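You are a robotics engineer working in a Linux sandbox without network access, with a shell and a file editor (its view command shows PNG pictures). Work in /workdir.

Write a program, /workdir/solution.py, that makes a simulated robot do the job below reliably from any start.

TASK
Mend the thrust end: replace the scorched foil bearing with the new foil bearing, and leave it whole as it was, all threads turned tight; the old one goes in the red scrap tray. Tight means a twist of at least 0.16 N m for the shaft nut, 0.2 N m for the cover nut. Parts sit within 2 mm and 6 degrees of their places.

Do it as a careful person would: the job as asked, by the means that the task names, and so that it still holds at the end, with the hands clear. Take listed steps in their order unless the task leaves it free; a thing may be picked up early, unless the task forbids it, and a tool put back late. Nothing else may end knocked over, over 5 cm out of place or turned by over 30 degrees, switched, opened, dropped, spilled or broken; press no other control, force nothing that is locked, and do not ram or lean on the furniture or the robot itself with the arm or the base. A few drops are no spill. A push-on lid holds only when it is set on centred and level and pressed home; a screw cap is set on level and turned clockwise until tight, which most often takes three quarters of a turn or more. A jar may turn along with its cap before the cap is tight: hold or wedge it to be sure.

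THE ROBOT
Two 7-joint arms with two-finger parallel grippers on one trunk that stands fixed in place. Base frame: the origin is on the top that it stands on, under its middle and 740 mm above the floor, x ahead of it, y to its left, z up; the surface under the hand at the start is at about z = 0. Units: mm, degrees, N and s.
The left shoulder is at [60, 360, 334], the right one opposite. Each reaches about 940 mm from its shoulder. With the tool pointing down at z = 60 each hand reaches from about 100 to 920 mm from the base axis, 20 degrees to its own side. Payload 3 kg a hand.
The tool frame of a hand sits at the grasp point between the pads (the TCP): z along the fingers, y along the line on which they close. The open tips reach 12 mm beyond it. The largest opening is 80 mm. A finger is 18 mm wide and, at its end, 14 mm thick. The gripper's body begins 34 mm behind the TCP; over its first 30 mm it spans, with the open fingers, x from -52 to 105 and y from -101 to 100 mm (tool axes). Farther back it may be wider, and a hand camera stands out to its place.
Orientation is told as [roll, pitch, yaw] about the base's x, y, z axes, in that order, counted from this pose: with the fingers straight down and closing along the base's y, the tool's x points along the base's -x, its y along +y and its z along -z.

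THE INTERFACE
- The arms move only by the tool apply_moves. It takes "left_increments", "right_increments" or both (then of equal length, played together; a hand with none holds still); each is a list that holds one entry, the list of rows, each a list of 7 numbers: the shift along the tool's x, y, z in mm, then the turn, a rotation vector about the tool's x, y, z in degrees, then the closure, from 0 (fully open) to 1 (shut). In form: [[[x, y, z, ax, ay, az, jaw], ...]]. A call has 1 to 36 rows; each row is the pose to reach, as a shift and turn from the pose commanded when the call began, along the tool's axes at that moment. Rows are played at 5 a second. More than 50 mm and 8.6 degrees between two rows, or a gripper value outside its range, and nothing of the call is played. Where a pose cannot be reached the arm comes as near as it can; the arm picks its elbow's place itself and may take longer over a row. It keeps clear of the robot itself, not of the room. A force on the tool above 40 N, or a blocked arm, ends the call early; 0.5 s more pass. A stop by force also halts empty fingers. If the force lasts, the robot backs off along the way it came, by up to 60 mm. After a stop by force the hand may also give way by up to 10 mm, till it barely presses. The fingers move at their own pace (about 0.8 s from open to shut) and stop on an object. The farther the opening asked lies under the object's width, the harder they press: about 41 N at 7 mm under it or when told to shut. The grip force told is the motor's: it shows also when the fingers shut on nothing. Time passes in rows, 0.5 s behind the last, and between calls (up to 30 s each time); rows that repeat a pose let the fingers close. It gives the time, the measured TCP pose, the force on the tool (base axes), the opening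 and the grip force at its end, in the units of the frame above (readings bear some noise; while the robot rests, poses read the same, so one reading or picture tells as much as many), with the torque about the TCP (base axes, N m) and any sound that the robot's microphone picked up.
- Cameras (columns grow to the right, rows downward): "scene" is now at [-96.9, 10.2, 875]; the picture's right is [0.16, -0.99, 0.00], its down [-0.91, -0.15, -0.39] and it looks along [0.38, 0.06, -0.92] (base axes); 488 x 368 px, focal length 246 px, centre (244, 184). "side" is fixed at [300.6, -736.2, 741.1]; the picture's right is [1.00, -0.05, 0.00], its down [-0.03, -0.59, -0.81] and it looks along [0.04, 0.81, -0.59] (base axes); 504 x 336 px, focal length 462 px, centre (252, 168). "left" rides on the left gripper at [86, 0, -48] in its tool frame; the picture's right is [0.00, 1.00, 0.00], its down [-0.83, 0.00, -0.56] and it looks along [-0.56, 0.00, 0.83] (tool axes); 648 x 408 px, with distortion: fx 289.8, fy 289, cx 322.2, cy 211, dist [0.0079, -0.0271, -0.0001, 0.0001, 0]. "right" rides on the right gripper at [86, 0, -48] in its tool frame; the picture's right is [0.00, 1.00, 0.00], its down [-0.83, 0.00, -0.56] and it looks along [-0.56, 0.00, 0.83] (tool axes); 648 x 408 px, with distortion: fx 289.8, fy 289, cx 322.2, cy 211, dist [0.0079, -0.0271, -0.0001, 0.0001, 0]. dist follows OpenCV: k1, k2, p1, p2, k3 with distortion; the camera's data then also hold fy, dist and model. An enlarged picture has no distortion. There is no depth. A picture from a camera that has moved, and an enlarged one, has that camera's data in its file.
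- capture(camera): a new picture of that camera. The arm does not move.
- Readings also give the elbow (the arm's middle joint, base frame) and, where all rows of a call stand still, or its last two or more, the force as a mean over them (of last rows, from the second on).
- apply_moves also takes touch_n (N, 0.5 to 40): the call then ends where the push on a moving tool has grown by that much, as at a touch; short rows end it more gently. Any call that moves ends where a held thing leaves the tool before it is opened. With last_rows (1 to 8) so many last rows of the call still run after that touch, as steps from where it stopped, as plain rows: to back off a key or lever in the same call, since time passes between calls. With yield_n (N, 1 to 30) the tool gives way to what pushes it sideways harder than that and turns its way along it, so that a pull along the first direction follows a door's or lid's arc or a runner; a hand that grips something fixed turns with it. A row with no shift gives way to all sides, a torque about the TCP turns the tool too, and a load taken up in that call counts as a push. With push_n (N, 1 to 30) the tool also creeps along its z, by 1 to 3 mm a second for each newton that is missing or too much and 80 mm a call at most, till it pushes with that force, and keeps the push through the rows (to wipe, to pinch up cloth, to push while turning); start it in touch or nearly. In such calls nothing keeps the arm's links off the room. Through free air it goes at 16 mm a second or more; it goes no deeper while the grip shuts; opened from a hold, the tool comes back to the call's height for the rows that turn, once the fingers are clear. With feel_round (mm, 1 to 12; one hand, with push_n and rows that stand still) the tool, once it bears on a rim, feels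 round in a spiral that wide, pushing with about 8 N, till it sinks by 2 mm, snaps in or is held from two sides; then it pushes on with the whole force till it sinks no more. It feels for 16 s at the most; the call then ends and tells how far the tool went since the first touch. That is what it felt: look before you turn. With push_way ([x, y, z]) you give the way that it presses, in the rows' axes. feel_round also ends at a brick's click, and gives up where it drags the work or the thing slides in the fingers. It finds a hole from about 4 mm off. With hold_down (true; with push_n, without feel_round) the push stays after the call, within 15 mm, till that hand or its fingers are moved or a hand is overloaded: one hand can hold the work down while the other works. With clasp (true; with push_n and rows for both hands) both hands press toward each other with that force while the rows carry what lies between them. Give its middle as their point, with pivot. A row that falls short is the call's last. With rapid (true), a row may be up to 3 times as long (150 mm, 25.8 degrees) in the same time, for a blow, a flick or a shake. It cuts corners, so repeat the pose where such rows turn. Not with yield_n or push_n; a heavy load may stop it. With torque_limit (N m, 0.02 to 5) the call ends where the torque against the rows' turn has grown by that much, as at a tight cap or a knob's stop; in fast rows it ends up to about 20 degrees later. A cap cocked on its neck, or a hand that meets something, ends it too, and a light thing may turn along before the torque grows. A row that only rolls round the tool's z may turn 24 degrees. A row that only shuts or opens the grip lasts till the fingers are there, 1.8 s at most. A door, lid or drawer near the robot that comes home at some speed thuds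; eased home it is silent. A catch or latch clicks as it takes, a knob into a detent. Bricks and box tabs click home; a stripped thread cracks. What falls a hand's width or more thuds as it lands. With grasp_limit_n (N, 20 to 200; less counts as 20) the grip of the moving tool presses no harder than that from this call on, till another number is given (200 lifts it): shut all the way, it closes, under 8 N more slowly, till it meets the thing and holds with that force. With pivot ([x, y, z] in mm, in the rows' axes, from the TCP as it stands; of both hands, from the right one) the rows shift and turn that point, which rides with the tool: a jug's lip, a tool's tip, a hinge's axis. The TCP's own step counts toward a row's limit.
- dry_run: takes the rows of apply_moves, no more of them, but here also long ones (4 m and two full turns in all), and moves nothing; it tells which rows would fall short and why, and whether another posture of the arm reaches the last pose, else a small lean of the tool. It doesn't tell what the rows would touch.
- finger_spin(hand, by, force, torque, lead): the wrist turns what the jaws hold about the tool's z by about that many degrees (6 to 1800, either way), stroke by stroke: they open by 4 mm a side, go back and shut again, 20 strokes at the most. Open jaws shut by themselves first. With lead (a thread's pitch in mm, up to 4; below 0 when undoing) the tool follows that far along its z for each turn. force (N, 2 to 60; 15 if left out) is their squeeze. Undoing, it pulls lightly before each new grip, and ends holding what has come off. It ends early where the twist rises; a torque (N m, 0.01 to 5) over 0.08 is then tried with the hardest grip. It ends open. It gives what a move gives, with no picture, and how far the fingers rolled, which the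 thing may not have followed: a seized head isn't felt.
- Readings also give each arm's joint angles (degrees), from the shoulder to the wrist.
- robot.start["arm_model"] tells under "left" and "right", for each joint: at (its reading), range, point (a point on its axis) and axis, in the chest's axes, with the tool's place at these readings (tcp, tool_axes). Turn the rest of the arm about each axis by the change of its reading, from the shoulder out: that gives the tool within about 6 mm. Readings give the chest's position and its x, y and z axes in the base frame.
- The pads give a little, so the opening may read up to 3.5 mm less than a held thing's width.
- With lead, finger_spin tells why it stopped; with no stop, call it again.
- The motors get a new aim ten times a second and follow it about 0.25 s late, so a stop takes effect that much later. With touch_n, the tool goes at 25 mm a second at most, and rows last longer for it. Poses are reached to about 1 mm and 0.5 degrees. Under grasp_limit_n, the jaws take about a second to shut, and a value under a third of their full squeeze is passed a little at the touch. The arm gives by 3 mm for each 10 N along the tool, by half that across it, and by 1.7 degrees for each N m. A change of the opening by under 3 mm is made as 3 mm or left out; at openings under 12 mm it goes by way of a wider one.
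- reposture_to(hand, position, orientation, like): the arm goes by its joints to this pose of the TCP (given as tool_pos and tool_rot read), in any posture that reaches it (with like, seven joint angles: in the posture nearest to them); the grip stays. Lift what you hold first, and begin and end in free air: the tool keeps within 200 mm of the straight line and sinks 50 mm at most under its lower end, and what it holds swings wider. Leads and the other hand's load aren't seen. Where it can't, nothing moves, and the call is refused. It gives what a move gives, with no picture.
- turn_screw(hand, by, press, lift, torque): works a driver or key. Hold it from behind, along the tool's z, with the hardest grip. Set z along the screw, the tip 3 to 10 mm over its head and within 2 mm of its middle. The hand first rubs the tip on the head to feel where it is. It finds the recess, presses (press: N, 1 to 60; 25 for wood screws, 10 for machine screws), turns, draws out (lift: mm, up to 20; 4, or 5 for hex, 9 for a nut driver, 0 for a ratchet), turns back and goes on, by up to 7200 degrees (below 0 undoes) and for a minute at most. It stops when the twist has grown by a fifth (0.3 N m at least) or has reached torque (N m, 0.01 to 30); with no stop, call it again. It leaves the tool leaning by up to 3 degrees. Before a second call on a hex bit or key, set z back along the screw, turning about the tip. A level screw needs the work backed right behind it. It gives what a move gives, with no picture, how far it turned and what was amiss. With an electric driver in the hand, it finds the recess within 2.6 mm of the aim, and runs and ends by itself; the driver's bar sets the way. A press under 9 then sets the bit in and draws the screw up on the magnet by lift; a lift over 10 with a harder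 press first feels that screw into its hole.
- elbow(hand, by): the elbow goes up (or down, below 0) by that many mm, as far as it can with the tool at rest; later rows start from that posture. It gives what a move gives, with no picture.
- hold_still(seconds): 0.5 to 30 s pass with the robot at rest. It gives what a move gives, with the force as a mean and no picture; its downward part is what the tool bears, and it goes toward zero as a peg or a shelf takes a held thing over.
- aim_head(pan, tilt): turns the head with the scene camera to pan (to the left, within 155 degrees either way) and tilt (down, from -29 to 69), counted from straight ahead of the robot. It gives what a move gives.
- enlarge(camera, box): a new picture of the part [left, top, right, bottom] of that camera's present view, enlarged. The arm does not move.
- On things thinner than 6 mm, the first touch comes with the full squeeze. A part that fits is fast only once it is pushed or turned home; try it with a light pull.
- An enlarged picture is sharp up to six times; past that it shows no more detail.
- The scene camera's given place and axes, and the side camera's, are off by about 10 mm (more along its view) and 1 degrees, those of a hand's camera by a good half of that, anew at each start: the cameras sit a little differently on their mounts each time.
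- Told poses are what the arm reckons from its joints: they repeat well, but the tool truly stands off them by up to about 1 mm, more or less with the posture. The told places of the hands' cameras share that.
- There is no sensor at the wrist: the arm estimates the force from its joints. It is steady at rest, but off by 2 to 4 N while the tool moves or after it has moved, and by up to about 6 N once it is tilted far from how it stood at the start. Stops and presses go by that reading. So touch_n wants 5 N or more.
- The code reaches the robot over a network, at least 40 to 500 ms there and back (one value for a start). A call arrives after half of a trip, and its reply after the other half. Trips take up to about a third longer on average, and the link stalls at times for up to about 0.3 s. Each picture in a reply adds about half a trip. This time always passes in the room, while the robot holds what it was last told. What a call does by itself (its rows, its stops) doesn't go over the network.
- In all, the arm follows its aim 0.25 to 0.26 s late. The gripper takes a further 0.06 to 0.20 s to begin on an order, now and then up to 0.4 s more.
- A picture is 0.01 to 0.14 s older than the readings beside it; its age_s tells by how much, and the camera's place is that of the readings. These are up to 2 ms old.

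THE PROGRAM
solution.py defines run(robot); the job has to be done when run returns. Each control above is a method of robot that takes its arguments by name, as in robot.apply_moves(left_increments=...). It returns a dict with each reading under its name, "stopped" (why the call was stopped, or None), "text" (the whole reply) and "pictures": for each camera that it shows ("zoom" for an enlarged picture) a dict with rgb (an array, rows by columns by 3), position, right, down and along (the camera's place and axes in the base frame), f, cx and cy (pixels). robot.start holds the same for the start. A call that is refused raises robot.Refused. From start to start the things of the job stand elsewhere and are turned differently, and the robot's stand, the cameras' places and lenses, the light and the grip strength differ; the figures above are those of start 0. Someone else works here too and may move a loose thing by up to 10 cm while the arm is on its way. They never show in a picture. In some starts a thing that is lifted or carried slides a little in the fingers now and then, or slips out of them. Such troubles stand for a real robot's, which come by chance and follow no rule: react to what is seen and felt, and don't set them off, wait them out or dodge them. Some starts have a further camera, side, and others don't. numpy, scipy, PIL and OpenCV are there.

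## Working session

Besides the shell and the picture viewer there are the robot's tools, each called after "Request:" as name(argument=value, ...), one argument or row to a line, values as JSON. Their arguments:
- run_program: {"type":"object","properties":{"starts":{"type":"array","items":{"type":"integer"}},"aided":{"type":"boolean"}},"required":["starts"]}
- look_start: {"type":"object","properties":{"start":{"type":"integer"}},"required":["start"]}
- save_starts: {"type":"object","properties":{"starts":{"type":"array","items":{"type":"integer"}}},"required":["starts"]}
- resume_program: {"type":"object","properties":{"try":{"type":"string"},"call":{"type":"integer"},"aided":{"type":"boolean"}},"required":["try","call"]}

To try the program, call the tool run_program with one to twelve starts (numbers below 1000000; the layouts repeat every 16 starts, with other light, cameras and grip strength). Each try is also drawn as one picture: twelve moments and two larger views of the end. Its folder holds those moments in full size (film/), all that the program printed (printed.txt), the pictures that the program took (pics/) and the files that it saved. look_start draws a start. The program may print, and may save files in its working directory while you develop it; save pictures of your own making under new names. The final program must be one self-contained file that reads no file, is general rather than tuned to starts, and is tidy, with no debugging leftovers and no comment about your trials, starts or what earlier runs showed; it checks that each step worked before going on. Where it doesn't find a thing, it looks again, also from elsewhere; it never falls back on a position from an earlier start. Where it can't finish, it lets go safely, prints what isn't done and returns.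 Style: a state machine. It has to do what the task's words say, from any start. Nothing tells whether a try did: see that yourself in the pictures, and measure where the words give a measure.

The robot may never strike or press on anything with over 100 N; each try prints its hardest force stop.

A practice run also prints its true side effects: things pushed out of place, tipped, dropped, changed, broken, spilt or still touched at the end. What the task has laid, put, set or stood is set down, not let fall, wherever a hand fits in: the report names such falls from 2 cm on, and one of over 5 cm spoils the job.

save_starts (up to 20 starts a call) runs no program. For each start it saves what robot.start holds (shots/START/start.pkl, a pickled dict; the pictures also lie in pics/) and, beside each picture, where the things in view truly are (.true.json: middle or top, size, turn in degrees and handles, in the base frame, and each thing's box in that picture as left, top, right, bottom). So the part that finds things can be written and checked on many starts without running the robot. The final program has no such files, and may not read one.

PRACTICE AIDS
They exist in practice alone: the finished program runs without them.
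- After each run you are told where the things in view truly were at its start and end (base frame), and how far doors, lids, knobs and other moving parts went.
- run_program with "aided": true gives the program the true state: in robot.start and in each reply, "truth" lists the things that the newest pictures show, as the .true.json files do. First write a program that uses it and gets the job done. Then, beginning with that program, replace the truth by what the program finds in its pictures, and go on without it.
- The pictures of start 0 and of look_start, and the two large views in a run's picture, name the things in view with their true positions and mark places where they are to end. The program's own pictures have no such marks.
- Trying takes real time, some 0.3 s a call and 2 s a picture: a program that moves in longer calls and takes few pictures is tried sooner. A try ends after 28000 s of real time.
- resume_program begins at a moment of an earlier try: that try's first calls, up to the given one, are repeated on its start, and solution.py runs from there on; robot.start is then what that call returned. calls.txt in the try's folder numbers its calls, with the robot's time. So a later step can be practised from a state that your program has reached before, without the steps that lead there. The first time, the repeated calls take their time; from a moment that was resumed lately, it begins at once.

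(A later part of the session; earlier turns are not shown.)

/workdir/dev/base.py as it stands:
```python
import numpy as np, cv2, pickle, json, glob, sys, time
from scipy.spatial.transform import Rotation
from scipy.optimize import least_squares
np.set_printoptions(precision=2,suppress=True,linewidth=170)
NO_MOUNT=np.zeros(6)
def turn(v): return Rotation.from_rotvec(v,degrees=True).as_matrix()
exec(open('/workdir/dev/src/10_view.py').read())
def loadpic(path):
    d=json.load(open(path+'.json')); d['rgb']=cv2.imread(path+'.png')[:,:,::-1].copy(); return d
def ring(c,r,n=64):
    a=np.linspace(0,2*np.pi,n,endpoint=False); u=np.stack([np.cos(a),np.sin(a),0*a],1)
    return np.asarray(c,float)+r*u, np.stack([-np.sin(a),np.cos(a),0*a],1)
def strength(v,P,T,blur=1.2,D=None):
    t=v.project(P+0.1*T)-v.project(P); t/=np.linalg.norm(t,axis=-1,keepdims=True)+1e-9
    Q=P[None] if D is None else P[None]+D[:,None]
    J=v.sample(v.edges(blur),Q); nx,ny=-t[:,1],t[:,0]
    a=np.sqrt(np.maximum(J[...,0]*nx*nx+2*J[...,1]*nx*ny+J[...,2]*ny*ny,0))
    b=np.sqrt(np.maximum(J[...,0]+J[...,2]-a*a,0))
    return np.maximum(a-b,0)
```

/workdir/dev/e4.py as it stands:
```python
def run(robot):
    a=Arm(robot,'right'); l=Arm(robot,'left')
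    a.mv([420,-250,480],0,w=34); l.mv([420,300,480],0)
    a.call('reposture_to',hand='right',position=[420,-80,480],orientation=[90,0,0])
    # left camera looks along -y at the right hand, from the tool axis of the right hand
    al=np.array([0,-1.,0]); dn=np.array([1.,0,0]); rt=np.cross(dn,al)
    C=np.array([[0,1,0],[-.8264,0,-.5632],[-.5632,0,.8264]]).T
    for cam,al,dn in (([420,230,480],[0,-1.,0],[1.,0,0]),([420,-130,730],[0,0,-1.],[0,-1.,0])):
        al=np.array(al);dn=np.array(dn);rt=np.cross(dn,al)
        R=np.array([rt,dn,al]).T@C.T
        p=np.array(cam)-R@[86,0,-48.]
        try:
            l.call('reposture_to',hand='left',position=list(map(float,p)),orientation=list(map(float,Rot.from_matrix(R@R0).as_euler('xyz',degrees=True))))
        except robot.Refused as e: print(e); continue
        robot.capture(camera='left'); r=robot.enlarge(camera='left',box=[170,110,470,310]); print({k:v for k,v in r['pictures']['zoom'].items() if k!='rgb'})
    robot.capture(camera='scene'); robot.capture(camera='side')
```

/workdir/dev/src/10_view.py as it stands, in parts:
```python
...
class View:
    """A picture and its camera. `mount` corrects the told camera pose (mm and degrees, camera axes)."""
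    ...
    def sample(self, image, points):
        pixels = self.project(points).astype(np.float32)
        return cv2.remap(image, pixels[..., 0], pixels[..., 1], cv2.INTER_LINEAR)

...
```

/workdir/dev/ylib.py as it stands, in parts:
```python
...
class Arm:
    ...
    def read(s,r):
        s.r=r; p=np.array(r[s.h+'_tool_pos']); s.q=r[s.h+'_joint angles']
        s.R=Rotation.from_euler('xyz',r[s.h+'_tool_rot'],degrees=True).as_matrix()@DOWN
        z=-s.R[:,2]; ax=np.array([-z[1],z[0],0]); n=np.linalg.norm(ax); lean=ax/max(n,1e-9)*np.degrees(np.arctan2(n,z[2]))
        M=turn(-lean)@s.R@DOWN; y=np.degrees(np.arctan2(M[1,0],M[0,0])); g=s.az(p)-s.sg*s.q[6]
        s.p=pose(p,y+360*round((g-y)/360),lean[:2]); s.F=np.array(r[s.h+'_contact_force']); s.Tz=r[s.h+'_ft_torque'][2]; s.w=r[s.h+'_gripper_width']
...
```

View /workdir/pics/a.png

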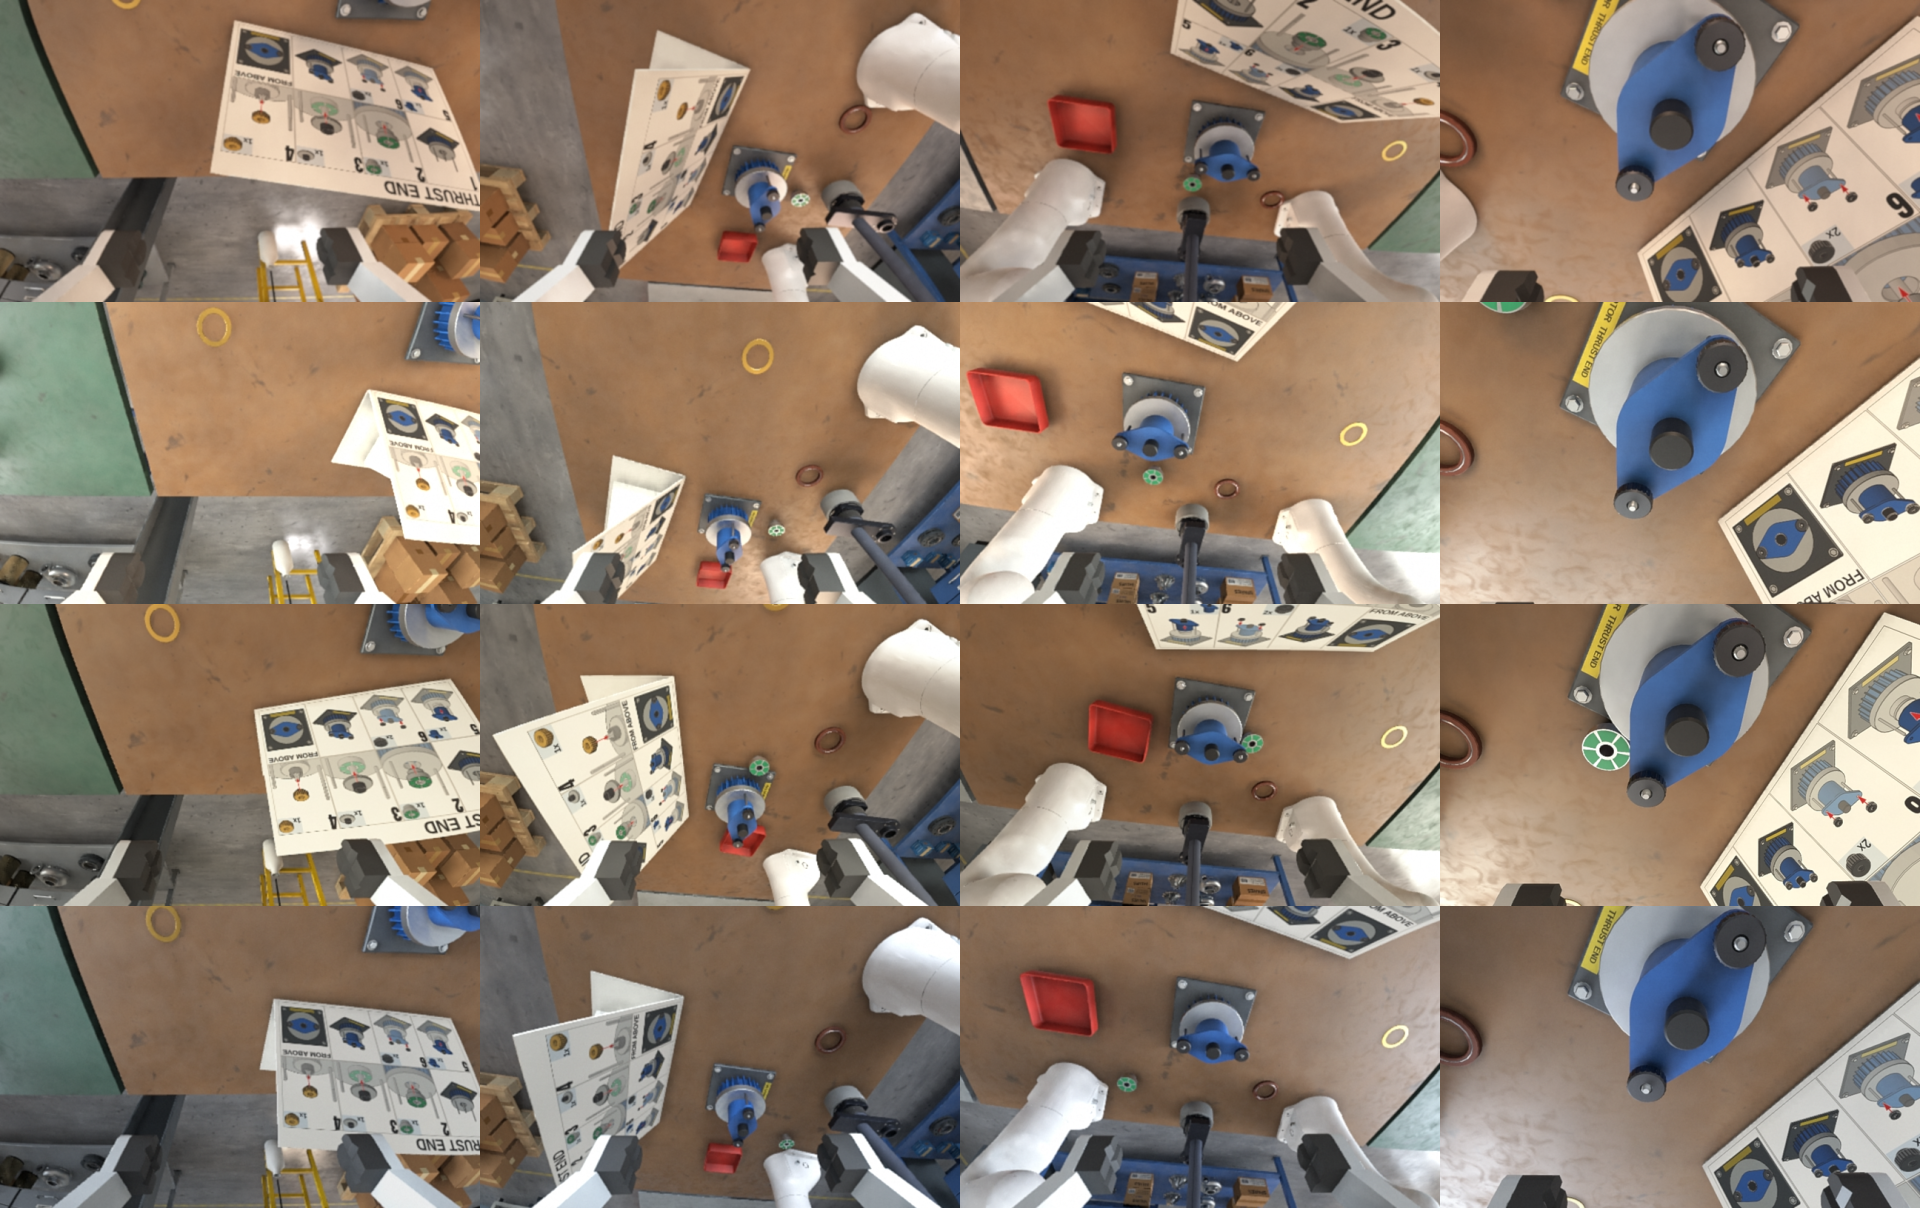

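```bash
cd /workdir/dev; cat > t5.py <<'E'
from base import *
for f in sorted(glob.glob('../runs/018_start*/log.pkl')):
    L=pickle.load(open(f,'rb')); T={t['name']:t for e in L for t in e['truth']}
    out=f[8:19]
    for e in L[:3]:
        v=View(e['pic']); l=np.log(cv2.GaussianBlur(v.rgb.astype(np.float32),(0,0),.8)+8)
        warm=l[...,0]-l[...,2]; pink=l[...,0]-l[...,1]; light=l.mean(-1)
        b=(warm>.3)&(pink>.3*warm)&(pink<.75*warm)
        out+=' | %.2f %.2f %.2f'%(np.median(warm[b]),np.median(pink[b]),np.median(light[b]))
    F=np.dstack([warm,pink,light]); ref=np.median(F[b],0)
    def at(c,r,z):
        P,_=ring([c[0],c[1],z],r,24); return np.median(v.sample(F,P[None])[0],0)-ref
    C=T['thrust cover']['centre']
    print(out,'red',at(T['thrust scrap']['top'],25,10),'grn',at(T['new foil bearing']['centre'],15,30),'blue',at(C,26,128),'knob',at(C,4,150),'disc',at(np.add(C,[45,0,0]),4,70))
E
python3 t5.py
```

```text
018_start18 | 0.54 0.27 4.71 | 0.55 0.27 4.45 | 0.54 0.27 4.61 red [ 0.72  0.84 -0.34] grn [-0.74 -0.78  0.02] blue [-1.33 -0.64 -0.13] knob [-0.48 -0.23 -0.52] disc [-0.56 -0.26  0.29]
018_start20 | 0.55 0.27 4.79 | 0.56 0.28 4.59 | 0.52 0.26 4.83 red [ 0.6   0.71 -0.28] grn [-0.63 -0.65  0.03] blue [-1.29 -0.62 -0.13] knob [-0.46 -0.22 -0.63] disc [-0.48 -0.23  0.27]
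018_start21 | 0.47 0.22 4.68 | 0.47 0.22 4.77 | 0.46 0.22 4.78 red [ 0.41  0.53 -0.02] grn [-0.6  -0.57  0.16] blue [-1.29 -0.61 -0.22] knob [-0.47 -0.23 -0.66] disc [-0.51 -0.24  0.16]
018_start22 | 0.60 0.31 4.72 | 0.62 0.31 4.69 | 0.63 0.32 4.68 red [ 0.47  0.59 -0.1 ] grn [-0.69 -0.72  0.02] blue [-1.36 -0.66 -0.15] knob [-0.51 -0.24 -0.57] disc [-0.54 -0.25  0.24]
018_start23 | 0.49 0.23 5.03 | 0.51 0.24 4.94 | 0.54 0.25 4.98 red [ 0.55  0.7  -0.17] grn [-0.69 -0.68  0.12] blue [-1.32 -0.65 -0.11] knob [-0.46 -0.21 -0.59] disc [-0.51 -0.23  0.36]
018_start27 | 0.56 0.26 4.96 | 0.56 0.26 4.82 | 0.53 0.25 4.96 red [0.33 0.43 0.05] grn [-0.44 -0.28 -0.15] blue [-1.22 -0.57 -0.27] knob [-0.65 -0.28 -1.09] disc [-0.46 -0.21  0.31]
018_start28 | 0.46 0.24 4.89 | 0.48 0.25 4.86 | 0.47 0.25 4.94 red [ 0.57  0.71 -0.3 ] grn [-0.54 -0.46  0.17] blue [-1.25 -0.59 -0.25] knob [-0.66 -0.29 -0.6 ] disc [-0.5  -0.24  0.22]
018_start29 | 0.49 0.25 4.62 | 0.49 0.25 4.52 | 0.47 0.24 4.58 red [ 0.66  0.78 -0.42] grn [-0.49 -0.37  0.15] blue [-1.33 -0.66 -0.19] knob [-0.67 -0.3  -0.46] disc [-0.54 -0.25  0.28]
018_start30 | 0.59 0.28 4.72 | 0.61 0.28 4.71 | 0.59 0.28 4.61 red [ 0.72  0.84 -0.3 ] grn [-0.72 -0.71  0.23] blue [-1.34 -0.65 -0.12] knob [-0.48 -0.23 -0.52] disc [-0.55 -0.26  0.41]
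018_start31 | 0.43 0.21 4.68 | 0.42 0.21 4.59 | 0.42 0.21 4.65 red [ 0.7   0.83 -0.29] grn [-0.67 -0.65  0.12] blue [-1.3  -0.63 -0.07] knob [-0.49 -0.25 -0.49] disc [-0.53 -0.26  0.37]
```

```bash
cd /workdir/dev; cat > src/00_head.py <<'E'
"""Mend the thrust end: swap the scorched foil bearing for the new one and build the end up again.

Units are mm, degrees and N, in the robot's base frame. A tool pose is the vector
[x, y, z, yaw, lean about x, lean about y]; its yaw is not wrapped, so it follows the wrist's range.
"""
import itertools
import re

import cv2
import numpy as np
from scipy.optimize import least_squares
from scipy.spatial.transform import Rotation

UP = np.array([0.0, 0.0, 1.0])
TOOL_DOWN = np.diag([-1.0, 1.0, -1.0])
NO_MOUNT = np.zeros(6)


def turn(vector):
    """Matrix of a rotation vector in degrees."""
    return Rotation.from_rotvec(vector, degrees=True).as_matrix()


def heading(vector):
    return np.degrees(np.arctan2(vector[1], vector[0]))


def direction(angle):
    angle = np.radians(angle)
    return np.stack([np.cos(angle), np.sin(angle), np.zeros_like(angle)], -1)


def gap(a, b):
    """Level distance between two places."""
    return np.linalg.norm(np.asarray(a)[..., :2] - np.asarray(b)[..., :2], axis=-1)


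def lattice(*axes):
    return np.stack(np.meshgrid(*axes, indexing="ij"), -1).reshape(-1, len(axes))


def disc(radius):
    """Round kernel; the radius is in cells."""
    return cv2.getStructuringElement(cv2.MORPH_ELLIPSE, (2 * int(round(radius)) + 1,) * 2)


class Frame:
    """Where a thing is: the middle of its foot, and its axes."""

    def __init__(self, place, axes=np.eye(3)):
        self.place, self.axes = np.array(place, float), np.array(axes, float)

    def __matmul__(self, other):
        return Frame(self.outward(other.place), self.axes @ other.axes)

    def inverse(self):
        return Frame(-self.place @ self.axes, self.axes.T)

    def outward(self, points):
        return np.asarray(points, float) @ self.axes.T + self.place

    def inward(self, points):
        return (np.asarray(points, float) - self.place) @ self.axes

    @property
    def yaw(self):
        return heading(self.axes[:, 0])

    @property
    def tilt(self):
        return np.degrees(np.arccos(np.clip(self.axes[2, 2], -1, 1)))


E
cat > src/10_view.py <<'E'
# ------------------------------------------------------------------ pictures

class View:
    """A picture and its camera. `mount` corrects the told camera pose (mm and degrees, camera axes)."""

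    def __init__(self, picture, mount=NO_MOUNT, tool=None, opening=0.0):
        self.picture, self.tool, self.opening = picture, tool, opening
        self.rgb = picture["rgb"]
        told = Rotation.from_matrix(np.column_stack([picture[k] for k in ("right", "down", "along")]))
        self.camera = Frame(picture["position"], told.as_matrix()) @ Frame(mount[:3], turn(mount[3:]))
        self.focal = np.array([picture["f"], picture.get("fy", picture["f"])])
        self.centre = np.array([picture["cx"], picture["cy"]]) - 0.5
        self.k1, self.k2 = picture.get("dist", (0.0, 0.0))[:2]
        self.size = np.array(self.rgb.shape[1::-1])
        self._edges = {}

    def remounted(self, mount):
        return View(self.picture, mount, self.tool, self.opening)

    def project(self, points):
        local = self.camera.inward(points)
        flat = local[..., :2] / np.maximum(local[..., 2:], 1e-3)
        r2 = np.minimum(flat[..., :1] ** 2 + flat[..., 1:] ** 2, 2.0)
        return flat * (1 + r2 * (self.k1 + r2 * self.k2)) * self.focal + self.centre

    def shows(self, points, border=3):
        pixels = self.project(points)
        return ((pixels >= border) & (pixels <= self.size - 1 - border)).all(-1)

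    def pixel_size(self, point):
        return max(self.camera.inward(point)[2], 1.0) / self.focal[0]

    def sample(self, image, points):
        """Values of an image of this view's size at a two-way array of points; zero outside it."""
        pixels = np.clip(self.project(points), -9, 9999).astype(np.float32)
        return cv2.remap(image, pixels[..., 0], pixels[..., 1], cv2.INTER_LINEAR)

    def tones(self, blur):
        return cv2.GaussianBlur(np.log(self.rgb.astype(np.float32) + 12), (0, 0), blur)

    def edges(self, blur):
        """Structure tensor (xx, xy, yy) of the colour gradient, scaled to the height of a step."""
        if blur not in self._edges:
            gx, gy = (cv2.Sobel(self.tones(blur), cv2.CV_32F, d, 1 - d, scale=0.31 * blur) for d in (1, 0))
            self._edges[blur] = np.dstack([(a * b).mean(-1) for a, b in ((gx, gx), (gx, gy), (gy, gy))])
        return self._edges[blur]

    def colours(self):
        """Masks of the colours that matter, judged against the brown top in the same wide picture."""
        tones = self.tones(0.7)
        warm, pink, light = tones[..., 0] - tones[..., 2], tones[..., 0] - tones[..., 1], tones.mean(-1)
        brown = (warm > 0.25) & (pink > 0.3 * warm) & (pink < 0.75 * warm)
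        if brown.mean() > 0.02:
            warm, pink, light = (c - np.median(c[brown]) for c in (warm, pink, light))
        else:
            warm, pink, light = warm - 0.5, pink - 0.24, light - np.median(light)
        rose = pink - 0.48 * warm
        tensor = self.edges(1.5)
        smooth = tensor[..., 0] + tensor[..., 2] < 0.15 ** 2
        plain = (abs(warm + 0.5) < 0.3) & (abs(rose) < 0.11)
        masks = {
            "smooth": smooth,
            "top": smooth & (abs(warm) < 0.25) & (abs(rose) < 0.07) & (light > -0.7),
            "red": (rose > 0.14) & (warm > 0.1),
            "green": (rose < -0.13) & (warm < -0.25),
            "blue": warm < -0.9,
            "brass": (warm > 0.15) & (rose < -0.1),
            "dark": (warm < -0.15) & (warm > -0.95) & (light < -0.25),
            "grey": plain,
        }
        return {name: mask.astype(np.float32) for name, mask in masks.items()}


E
cat > src/20_shapes.py <<'E'
# ------------------------------------------------------------------ shapes, and fitting them to pictures

def arc(radius, z, x=0.0, y=0.0, start=0.0, end=360.0):
    count = max(int((end - start) / 360 * (28 + 2.5 * radius)), 3)
    return radius * direction(np.linspace(start, end, count)) + [x, y, z]


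def rounded(corners, z):
    """Closed outline around a ring of (x, y, radius) circles, in steps of about 2 mm."""
    rim = np.vstack([arc(r, z, x, y) for x, y, r in corners])
    rim = rim[cv2.convexHull(rim[:, :2].astype(np.float32), returnPoints=False)[:, 0]]
    rim = np.vstack([rim, rim[:1]])
    along = np.r_[0, np.cumsum(np.linalg.norm(np.diff(rim, axis=0), axis=1))]
    steps = np.linspace(0, along[-1], int(along[-1] / 2))
    return np.column_stack([np.interp(steps, along, c) for c in rim.T])


class Shape:
    """A turned body, given by its (radius, height) profile, with further visible lines on it.

    `paint` lists (colour, inner radius, outer radius, height) of the rings by which it is spotted.
    """
    CELL = 0.1

    def __init__(self, profile, lines=(), paint=(), is_round=True):
        self.profile, self.paint, self.is_round = np.array(profile, float), paint, is_round
        lines = [arc(r, z) for r, z in profile if r > 0] + list(lines)
        self.points = np.vstack([(line[1:] + line[:-1]) / 2 for line in lines])
        self.tangents = np.vstack([np.diff(line, axis=0) for line in lines])
        self.radius, self.height = gap(self.points, (0, 0)).max(), self.points[:, 2].max()
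        section = np.zeros((int(self.height / self.CELL) + 9, int(self.radius / self.CELL) + 9), np.uint8)
        cv2.fillPoly(section, [np.round(self.profile / self.CELL).astype(np.int32) + [0, 4]], 1)
        self.section = cv2.erode(section, disc(2)) > 0

    def contains(self, points):
        row = np.clip(points[..., 2] / self.CELL + 4.5, 0, self.section.shape[0] - 1).astype(int)
        column = np.minimum(gap(points, (0, 0)) / self.CELL + 0.5, self.section.shape[1] - 1).astype(int)
        return self.section[row, column]

    def outline(self, frame, view):
        """The edge points that the view shows of this shape, and their normals in the picture."""
        eye = frame.inward(view.camera.place)
        points, tangents = [self.points], [self.tangents]
        for (r, z0), (r1, z1) in zip(self.profile[:-1], self.profile[1:]):
            if r == r1 and z0 - z1 > 3 and gap(eye, (0, 0)) > 1.5 * r:
                heights = np.arange(z1 + 0.5, z0, max(1.0, (z0 - z1) / 16))[:, None] * UP
                for side in (-1, 1):
                    points.append(r * direction(heading(eye) + side * np.degrees(np.arccos(r / gap(eye, (0, 0))))) + heights)
                    tangents.append(np.tile(UP, (len(heights), 1)))
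        points, tangents = np.vstack(points), np.vstack(tangents)
        sight = (eye - points) / np.linalg.norm(eye - points, axis=1, keepdims=True)
        rays = points[:, None] + sight[:, None] * np.geomspace(0.5, 70, 60)[:, None]
        seen = ~self.contains(rays).any(1) & view.shows(frame.outward(points))
        if view.tool is not None:
            x, y, z = np.moveaxis(view.tool.inward(frame.outward(rays)), -1, 0)
            seen &= ~((abs(x) < 9.5) & (abs(y) > view.opening / 2 - 0.3) & (z < 12.5)
                      & (abs(y) < view.opening / 2 + 15)).any(1)
        points, tangents = frame.outward(points[seen]), tangents[seen] @ frame.axes.T
        along = view.project(points + 0.02 * tangents) - view.project(points)
        along /= np.linalg.norm(along, axis=1, keepdims=True) + 1e-12
        return points, np.column_stack([-along[:, 1], along[:, 0]])


STUD_OFFSET = 53.0
STUD_TOP, SHAFT_TOP, HOUSING_TOP, HOUSING_RADIUS = 146.2, 116.8, 70.0, 66.0
PLATE_HALF, PLATE_TOP = 76.0, 8.0
TRAY_HALF, TRAY_RIM, TRAY_FLOOR = np.array([65.0, 60.0]), 35.0, 4.0


def thumb_nut(bore, colour):
    profile = [(bore + 1, 0), (bore, 1), (bore, 14), (bore + 1, 15), (12, 15), (13, 14), (13, 4), (9.5, 4), (9.5, 0)]
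    return Shape(profile, paint=[(colour, 6, 11, 15)])


def foil_bearing(marks, colour):
    profile = [(7.5, 0), (7.5, 30), (25, 30), (25, 16), (17.5, 16), (17.5, 0)]
    return Shape(profile, [arc(r, 30) for r in marks], [(colour, 12, 23, 30)])


def tray_rim(inset):
    x, y = TRAY_HALF - 12
    return rounded([(sx * x, sy * y, 12 - inset) for sx in (-1, 1) for sy in (-1, 1)], TRAY_RIM)


COVER_NUT, SHAFT_NUT = thumb_nut(3.3, "dark"), thumb_nut(4.3, "brass")
OLD_BEARING, NEW_BEARING = foil_bearing((10.9, 14.8, 18.1, 21.1, 24.2), "grey"), foil_bearing((10.9, 24.2), "green")
RUNNER = Shape([(7.3, 0), (7.3, 19), (8.3, 20), (11, 20), (12, 19), (12, 6), (26, 6), (27, 5), (27, 1), (26, 0)],
               paint=[("dark", 0, 11, 20), ("grey", 15, 25, 6)])
COVER = Shape([(0, 50), (0, 80), (11.5, 80), (12.9, 78.5), (12.9, 58), (0, 58)],
              [rounded([(-STUD_OFFSET, 0, 13), (0, 0, 35), (STUD_OFFSET, 0, 13)], 58),
               arc(3.5, 58, -STUD_OFFSET), arc(3.5, 58, STUD_OFFSET)],
              [("dark", 0, 10, 80), ("blue", 22, 32, 58)], is_round=False)
TRAY = Shape([(0, 0), (0, TRAY_FLOOR)], [tray_rim(0), tray_rim(4)], [("red", 0, 52, 25)], is_round=False)


def match(view, points, normals, pivot, moves, blur):
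    """How well the outline lies on edges after each of the moves (shift and small turn about pivot)."""
    if len(points) < 20:
        return np.zeros(len(moves))
    turns = Rotation.from_rotvec(moves[:, 3:], degrees=True).as_matrix()
    moved = (points - pivot) @ turns.transpose(0, 2, 1) + (pivot + moves[:, :3])[:, None]
    xx, xy, yy = np.moveaxis(view.sample(view.edges(blur), moved), -1, 0)
    nx, ny = normals.T.astype(np.float32)
    across = np.maximum(xx * nx * nx + 2 * xy * nx * ny + yy * ny * ny, 0)
    strength = np.sqrt(across) - np.sqrt(np.maximum(xx + yy - across, 0))
    return np.sqrt(np.clip(strength, 0, 0.8)).mean(1)


def fit(views, shape, frame, span, axes=np.eye(3)):
    """Best frame of the shape near `frame`, and how well it matches (0 to 0.9).

    span: how far to search along and about `axes`, in mm and degrees; zero holds that freedom.
    """
    span = np.array(span, float)
    per_mm = np.r_[1, 1, 1, [np.degrees(1 / shape.radius)] * 3]
    random = np.random.default_rng(0)

    def best_moves(moves, width, stride):
        """The moves in order of merit, with edges blurred to about `width` mm, and the best frame."""
        pivot = frame.outward(shape.height * UP)
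        in_base = np.hstack([moves[:, :3] @ axes.T, moves[:, 3:] @ axes.T])
        scores = np.zeros(len(moves))
        for view, (points, normals) in zip(views, outlines):
            blur = float(np.clip(1.4 ** np.round(np.log(width / view.pixel_size(pivot)) / np.log(1.4)), 1, 8))
            for k in range(0, len(moves), 2000):
                scores[k:k + 2000] += match(view, points[::stride], normals[::stride], pivot, in_base[k:k + 2000], blur)
        order = np.argsort(-scores)
        shift, spin = in_base[order[0], :3], turn(in_base[order[0], 3:])
        best = Frame(pivot + shift + spin @ (frame.place - pivot), spin @ frame.axes)
        return moves[order], best, scores[order[0]] / len(views)

    step = 0.7
    while np.prod(2 * np.floor(span / per_mm / step) + 1) > 9000:
        step *= 1.15
    outlines = [shape.outline(frame, view) for view in views]
    grid = lattice(*[np.arange(-n, n + 1) for n in np.floor(span / per_mm / step)]) * per_mm * step
    _, frame, score = best_moves(grid, 0.6 * step, 3)
    for width in (0.4 * step, 0.12):
        outlines = [shape.outline(frame, view) for view in views]
        mean, spread = np.zeros(6), np.diag((per_mm * 2 * width * (span > 0)) ** 2)
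        for _ in range(9):
            moves = np.vstack([mean, random.multivariate_normal(mean, spread, 40 * np.count_nonzero(span) + 1)])
            moves, best, score = best_moves(moves * (span > 0), width, 2 if width > 0.12 else 1)
            elite = moves[:len(moves) // 6 + 1]
            spread = 0.3 * spread + 0.7 * (elite - mean).T @ (elite - mean) / len(elite)
            mean = elite.mean(0)
        frame = best
    return frame, score


E
cat > base.py <<'E'
import pickle, json, glob, sys, time, os
import numpy as np
np.set_printoptions(precision=2,suppress=True,linewidth=170)
for _f in sorted(glob.glob('/workdir/dev/src/*.py')): exec(compile(open(_f).read(),_f,'exec'))
def loadpic(path):
    d=json.load(open(path+'.json')); d['rgb']=cv2.imread(path+'.png')[:,:,::-1].copy(); return d
def toolof(pic):
    A=np.column_stack([pic[k] for k in('right','down','along')]); M=np.array([[0,1,0],[-.8264,0,-.5632],[-.5632,0,.8264]]).T
    R=Rotation.from_matrix(A@M.T).as_matrix(); return Frame(np.array(pic['position'])-R@[86,0,-48],R)
def draw(view,items,scale=1):
    im=cv2.resize(view.rgb[:,:,::-1].copy(),None,fx=scale,fy=scale)
    for shape,fr in items:
        for p in view.project(shape.outline(fr,view)[0]): cv2.circle(im,tuple(int(c) for c in np.round(((p+.5)*scale-.5)*16)),14,(255,0,255),-1,cv2.LINE_AA,4)
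    return im
def sheet(ims,cols,name='a.png',W=None):
    W=W or 1920//cols; H=int(W*411/648); o=[]
    for i in ims:
        k=min(W/i.shape[1],H/i.shape[0]); i=cv2.resize(i,None,fx=k,fy=k,interpolation=cv2.INTER_AREA); b=np.zeros((H,W,3),np.uint8); b[:i.shape[0],:i.shape[1]]=i[:H,:W]; o.append(b)
    while len(o)%cols: o.append(np.zeros_like(o[0]))
    cv2.imwrite('/workdir/pics/'+name,np.vstack([np.hstack(o[r:r+cols]) for r in range(0,len(o),cols)]))
E
cat > t6.py <<'E'
from base import *
m,C,yaw=pickle.load(open('cal0.pkl','rb'))[0]
A='../runs/009_start0/pics/';B='../runs/011_start0/pics/';D='../runs/007_start0/pics/'
ims=[]
for f,shape,w,grip in ((A+'178_zoom',SHAFT_NUT,25,14),(A+'195_zoom',RUNNER,23.5,19),(B+'250_zoom',OLD_BEARING,49,32),(B+'271_zoom',NEW_BEARING,49,31),(D+'107_right',COVER,25.8,73),(D+'099_right',COVER_NUT,25,14)):
    p=loadpic(f); tool=toolof(p); v=View(p,m,tool,w); t=time.time()
    g=tool@Frame([0,0,grip],TOOL_DOWN)
    fr,sc=fit([v],shape,g,[4,.5,6,0,8,0 if shape.is_round else 6],tool.axes); h=tool.inverse()@fr
    print(f[-12:],h.place,Rotation.from_matrix(h.axes@TOOL_DOWN).as_rotvec(degrees=True),round(sc,2),round(time.time()-t,2)); ims.append(draw(v,[(shape,fr)]))
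for f,shape,c in ((B+'265_zoom',NEW_BEARING,[301,-140,0]),(D+'120_zoom',SHAFT_NUT,C+[0,0,104]),(A+'177_zoom',RUNNER,C+[0,0,84]),(A+'194_zoom',OLD_BEARING,C+[0,0,54]),(A+'201_right',SHAFT_NUT,None),(B+'258_right',TRAY,[205,213,0])):
    p=loadpic(f); v=View(p,m); t=time.time()
    if c is None: continue
    fr,sc=fit([v],shape,Frame(c,turn([0,0,-76])),[12,12,3,0,0,0 if shape.is_round else 8])
    print(f[-12:],fr.place,fr.yaw,round(sc,2),round(time.time()-t,2)); ims.append(draw(v,[(shape,fr)]))
sheet(ims,3)
E
python3 t6.py
```

```text
ics/178_zoom [ 1.31  0.09 11.75] [ 0.   -0.28  0.  ] 0.45 0.13
ics/195_zoom [ 0.28  0.07 18.03] [-0.   -0.47 -0.  ] 0.52 0.14
ics/250_zoom [ 0.26 -0.04 30.42] [ 0.   -0.07  0.  ] 0.4 0.2
ics/271_zoom [ 1.04  0.09 27.63] [0.   0.13 0.  ] 0.39 0.13
cs/107_right [ 0.91 -0.03 73.4 ] [ 0.01  0.18 -0.66] 0.37 0.15
cs/099_right [ 2.59  1.14 11.32] [-0.    4.45 -0.  ] 0.06 0.08
ics/265_zoom [ 301.36 -139.79   -0.56] -76.0 0.59 0.17
ics/120_zoom [259.55 -29.55 104.44] -76.0 0.49 0.14
ics/177_zoom [259.71 -29.92  84.16] -76.0 0.49 0.22
ics/194_zoom [260.87 -29.13  54.72] -76.0 0.48 0.22
cs/258_right [205.23 211.06   2.61] -75.28816262446215 0.46 0.19
```

View /workdir/pics/a.png

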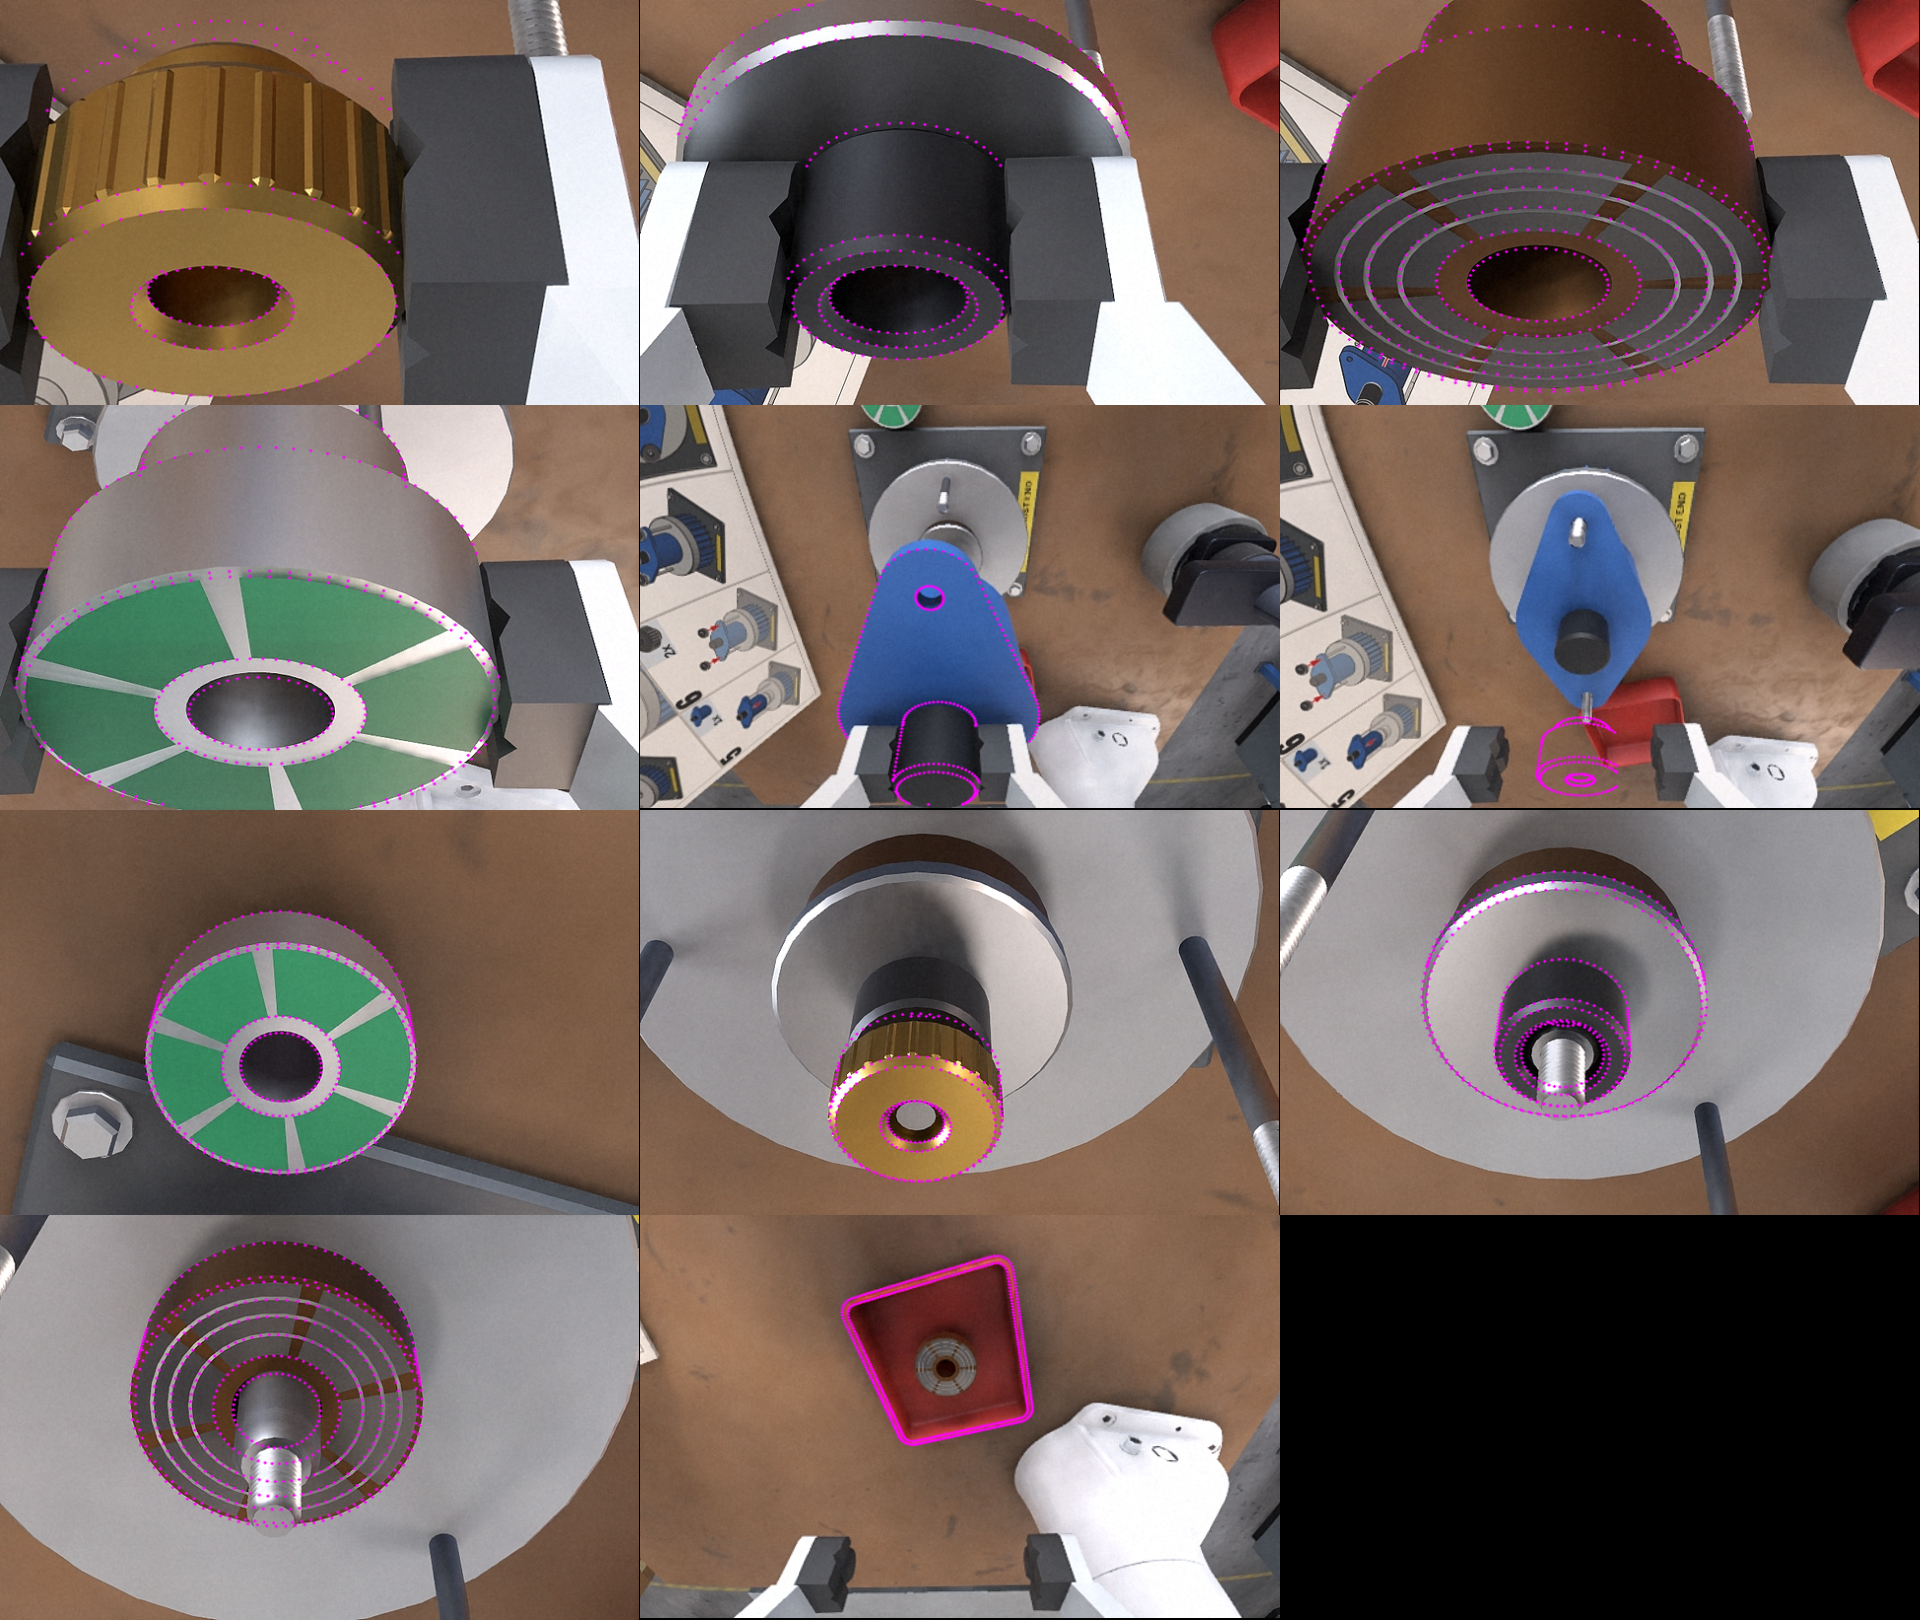

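```bash
cd /workdir/dev; python3 - <<'E'
import re
p='src/20_shapes.py'; s=open(p).read()
s=s.replace("(13, 14), (13, 4), (9.5, 4), (9.5, 0)]","(13, 14), (13, 6), (8, 6), (8, 0)]").replace("[(7.5, 0), (7.5, 30)","[(7.6, 0), (7.6, 30)").replace("24.2","24.0")
open(p,'w').write(s)
E
cat > src/30_bench.py <<'E'
# ------------------------------------------------------------------ the bench top

CELL = 2.5
BENCH_LOW, BENCH_HIGH = np.array([-60.0, -700.0]), np.array([780.0, 700.0])
BENCH_SHAPE = tuple(((BENCH_HIGH - BENCH_LOW) / CELL).astype(int))
CELLS = np.dstack([BENCH_LOW + CELL * np.dstack(np.indices(BENCH_SHAPE)), np.zeros(BENCH_SHAPE)])
TALLEST = 300.0
MARGINS = (3, 6, 10, 15, 22, 30)


def cell_of(points):
    index = np.round((np.asarray(points)[..., :2] - BENCH_LOW) / CELL).astype(int)
    return np.clip(index[..., 0], 0, BENCH_SHAPE[0] - 1), np.clip(index[..., 1], 0, BENCH_SHAPE[1] - 1)


def ring_mean(image, inner, outer):
    reach = int(outer / CELL)
    radii = CELL * np.hypot(*(np.indices((2 * reach + 1,) * 2) - reach))
    kernel = ((radii >= inner) & (radii <= outer)).astype(np.float32)
    return cv2.filter2D(image, -1, kernel / kernel.sum(), borderType=cv2.BORDER_CONSTANT)


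def spot(views, shape, support=0.0, within=True, count=4):
    """Likely places of a shape that stands at height `support`, by its colours, the best first."""
    around = shape.radius + 12 if support < PLATE_TOP else 1.5 * PLATE_HALF
    scores = []
    for view in views:
        colours = view.colours()
        score = 0.4 + 0.6 * np.minimum(ring_mean(view.sample(colours["top"], CELLS), around, around + 20) / 0.35, 1)
        for colour, inner, outer, z in shape.paint:
            score *= ring_mean(view.sample(colours[colour], CELLS + (support + z) * UP), inner, outer)
        scores.append(score * within)
    best, votes = np.max(scores, 0), sum(cv2.dilate(score, disc(5)) for score in scores)
    places = []
    for _ in range(count):
        near = gap(CELLS, CELLS.reshape(-1, 3)[votes.argmax()]) < 25
        if (best * near).max() < 0.2:
            break
        places.append(CELLS.reshape(-1, 3)[(best * near).argmax()] + support * UP)
        votes[gap(CELLS, places[-1]) < 2 * shape.radius + 15] = 0
    return places


def carve(views, known):
    """Where the top is bare, and how high unknown things may stand on it.

    Space is empty wherever some view looks through it at the bare top or at one of the `known` point clouds.
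    """
    cells = CELLS[::2, ::2]
    levels = np.arange(0, TALLEST + 1, 15)
    bare = np.zeros(BENCH_SHAPE, bool)
    empty = np.zeros((len(levels), *cells.shape[:2]), bool)
    for view in views:
        top = cv2.morphologyEx(view.colours()["top"], cv2.MORPH_OPEN, disc(4))
        bare |= view.sample(top, CELLS) > 0.5
        clear = top.copy()
        for cloud in known:
            if view.shows(cloud).any():
                cv2.fillConvexPoly(clear, cv2.convexHull(view.project(cloud).astype(np.int32)), 1.0)
        clear = cv2.dilate(clear, disc(2))
        for k, z in enumerate(levels):
            empty[k] |= view.sample(clear, cells + z * UP) > 0.5
    empty[-1] = True
    heights = cv2.medianBlur(levels[empty.argmax(0)].astype(np.float32), 3)
    return bare, np.kron(heights, np.ones((2, 2), np.float32))


E
cat > t7.py <<'E'
from base import *
def calibrate(views,items,m):
    C=items[0][1].place
    shift=np.zeros(3)
    for span in (18,2.5):
        obs=[]
        for v in views:
            v=v.remounted(m)
            for shape,fr in items:
                G=Frame(C+[*shift[:2],0],turn(shift[2]*UP))@Frame(-C); g=G@fr
                if not v.shows(g.outward(shape.height*UP),25): continue
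                f,sc=fit([v],shape,g,[span,span,0,0,0,0])
                obs.append((v,fr.outward(shape.height*UP),v.project(f.outward(shape.height*UP)),sc))
        def res(x):
            G=Frame(C+[*x[6:8],0],turn(x[8]*UP))@Frame(-C)
            return np.r_[np.concatenate([(v.remounted(x[:6]).project(G.outward(p))-uv)*v.pixel_size(p) for v,p,uv,sc in obs]),x[:3]*.02,x[3:6]*.15]
        o=least_squares(res,np.r_[m,shift],loss='soft_l1',f_scale=.3); m,shift=o.x[:6],o.x[6:]
    return m,shift,o.fun[:-6],[o[3] for o in obs]
ims=[];cal={}
for f in sorted(glob.glob('../runs/018_start*/log.pkl')):
    L=pickle.load(open(f,'rb')); T={t['name']:t for e in L for t in e['truth']}
    V=[View(e['pic']) for e in L[:3]]; t=time.time()
    C=np.array(T['thrust cover']['centre'])*[1,1,0]; B=np.array(T['new foil bearing']['centre'])*[1,1,0]; S=np.array(T['thrust scrap']['top'])*[1,1,0]
    c=spot(V,COVER,70); 
    F=Frame(C,turn(-90*UP))
    m,sh,r,sc=calibrate([View(e['pic']) for e in L[3:]],[(COVER,F@Frame(70*UP)),(COVER_NUT,F@Frame([53,0,128])),(COVER_NUT,F@Frame([-53,0,128]))],NO_MOUNT)
    V=[v.remounted(m) for v in V]; b=spot(V,NEW_BEARING); s=spot(V,TRAY); cal[f]=(m,C+[*sh[:2],0],sh[2])
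    print(f[8:19],'F',c[0]-C,len(c),'B',b[0]-B,len(b),'S',s[0]-S,len(s),'m',m,sh,r.std().round(2),abs(r).max().round(2),np.min(sc).round(2),round(time.time()-t,1))
    box=lambda c,h,z:lattice([-h,h],[-h,h],[0,z])+c
    bare,H=carve(V,[np.vstack([box(C,82,15),box(C,70,70),lattice([-30,30],[-70,70],[155])+C]),box(B,28,32),box(S,70,37)])
    im=cv2.applyColorMap((H*.85).astype(np.uint8),cv2.COLORMAP_JET); im[bare]=(60,100,150)
    Lf=T['leaflet']; P=Frame(np.array(Lf['centre'])*[1,1,0],turn(Lf['yaw']*UP)).outward(np.array([[210,96,0],[210,-96,0],[-210,-96,0],[-210,96,0]]))
    cv2.polylines(im,[np.array(cell_of(P)).T[:,::-1].astype(np.int32)],True,(255,255,255))
    ims.append(im[::-1,::-1])
sheet(ims,3); pickle.dump(cal,open('cal1.pkl','wb'))
E
python3 t7.py
```

```text
018_start18 F [ 2.5  0.  70. ] 1 B [3. 2. 0.] 4 S [-10. -20.   0.] 1 m [-0.38  1.98  1.9   0.02 -0.35 -0.17] [-0.15 -0.15 -0.49] 0.05 0.13 0.38 1.9
018_start20 F [ 2.5  2.5 70. ] 1 B [2.5 4.  0. ] 4 S [-5.   0.5  0. ] 1 m [  3.65   3.71 -10.55   0.39  -0.5   -0.34] [ 0.37  0.57 -0.6 ] 0.09 0.25 0.34 2.2
018_start21 F [ 2.5 -2.5 70. ] 1 B [-3.  -0.5  0. ] 4 S [-15.  -22.5   0. ] 1 m [-5.24  2.25 -1.31 -0.16  0.25  0.05] [-1.2   0.43  0.12] 0.08 0.18 0.37 1.9
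018_start22 F [ 0.  5. 70.] 1 B [ 0.  -3.5  0. ] 4 S [-17.5 -37.5   0. ] 1 m [ 3.11  0.59 -0.96  0.2   0.37  0.09] [-0.67  0.1   0.68] 0.08 0.15 0.35 2.0
018_start23 F [ 0.  0. 70.] 1 B [-3.   1.5  0. ] 4 S [-17.5 -17.5   0. ] 1 m [-3.75 -4.3   0.24 -0.78  0.2   0.21] [-1.   -0.22 -0.23] 0.05 0.13 0.38 2.0
018_start27 F [-17.5   5.   70. ] 2 B [-1.5 -1.   0. ] 4 S [-15. -15.   0.] 1 m [ 2.75 -7.6   0.34  0.86  0.17 -0.52] [-0.3  -0.19  0.32] 0.11 0.24 0.35 1.9
018_start28 F [  2.5 -10.   70. ] 1 B [-0.5  2.   0. ] 4 S [-18.5  -3.5   0. ] 1 m [-7.82  0.33  8.13 -0.1  -0.24  0.04] [ 0.47 -0.02 -0.14] 0.1 0.21 0.36 2.3
018_start29 F [ 2.5  7.5 70. ] 1 B [-0.5  0.   0. ] 4 S [-23.   -1.5   0. ] 1 m [ 5.82  2.26  5.88 -0.06  0.32 -0.1 ] [-0.15  0.42  0.27] 0.08 0.18 0.37 2.1
018_start30 F [-5.  -2.5 70. ] 2 B [0.5 4.  0. ] 4 S [-14.  10.   0.] 1 m [-4.64 -1.9   2.46  0.14  0.04  0.65] [-0.37  0.74 -0.42] 0.08 0.19 0.37 2.2
018_start31 F [ 2.5 -5.  70. ] 1 B [2.5 1.  0. ] 4 S [-12.5 -22.5   0. ] 1 m [-5.07  1.49  2.02 -0.01 -0.02  0.49] [-0.11  0.28  0.01] 0.07 0.18 0.36 2.0
```

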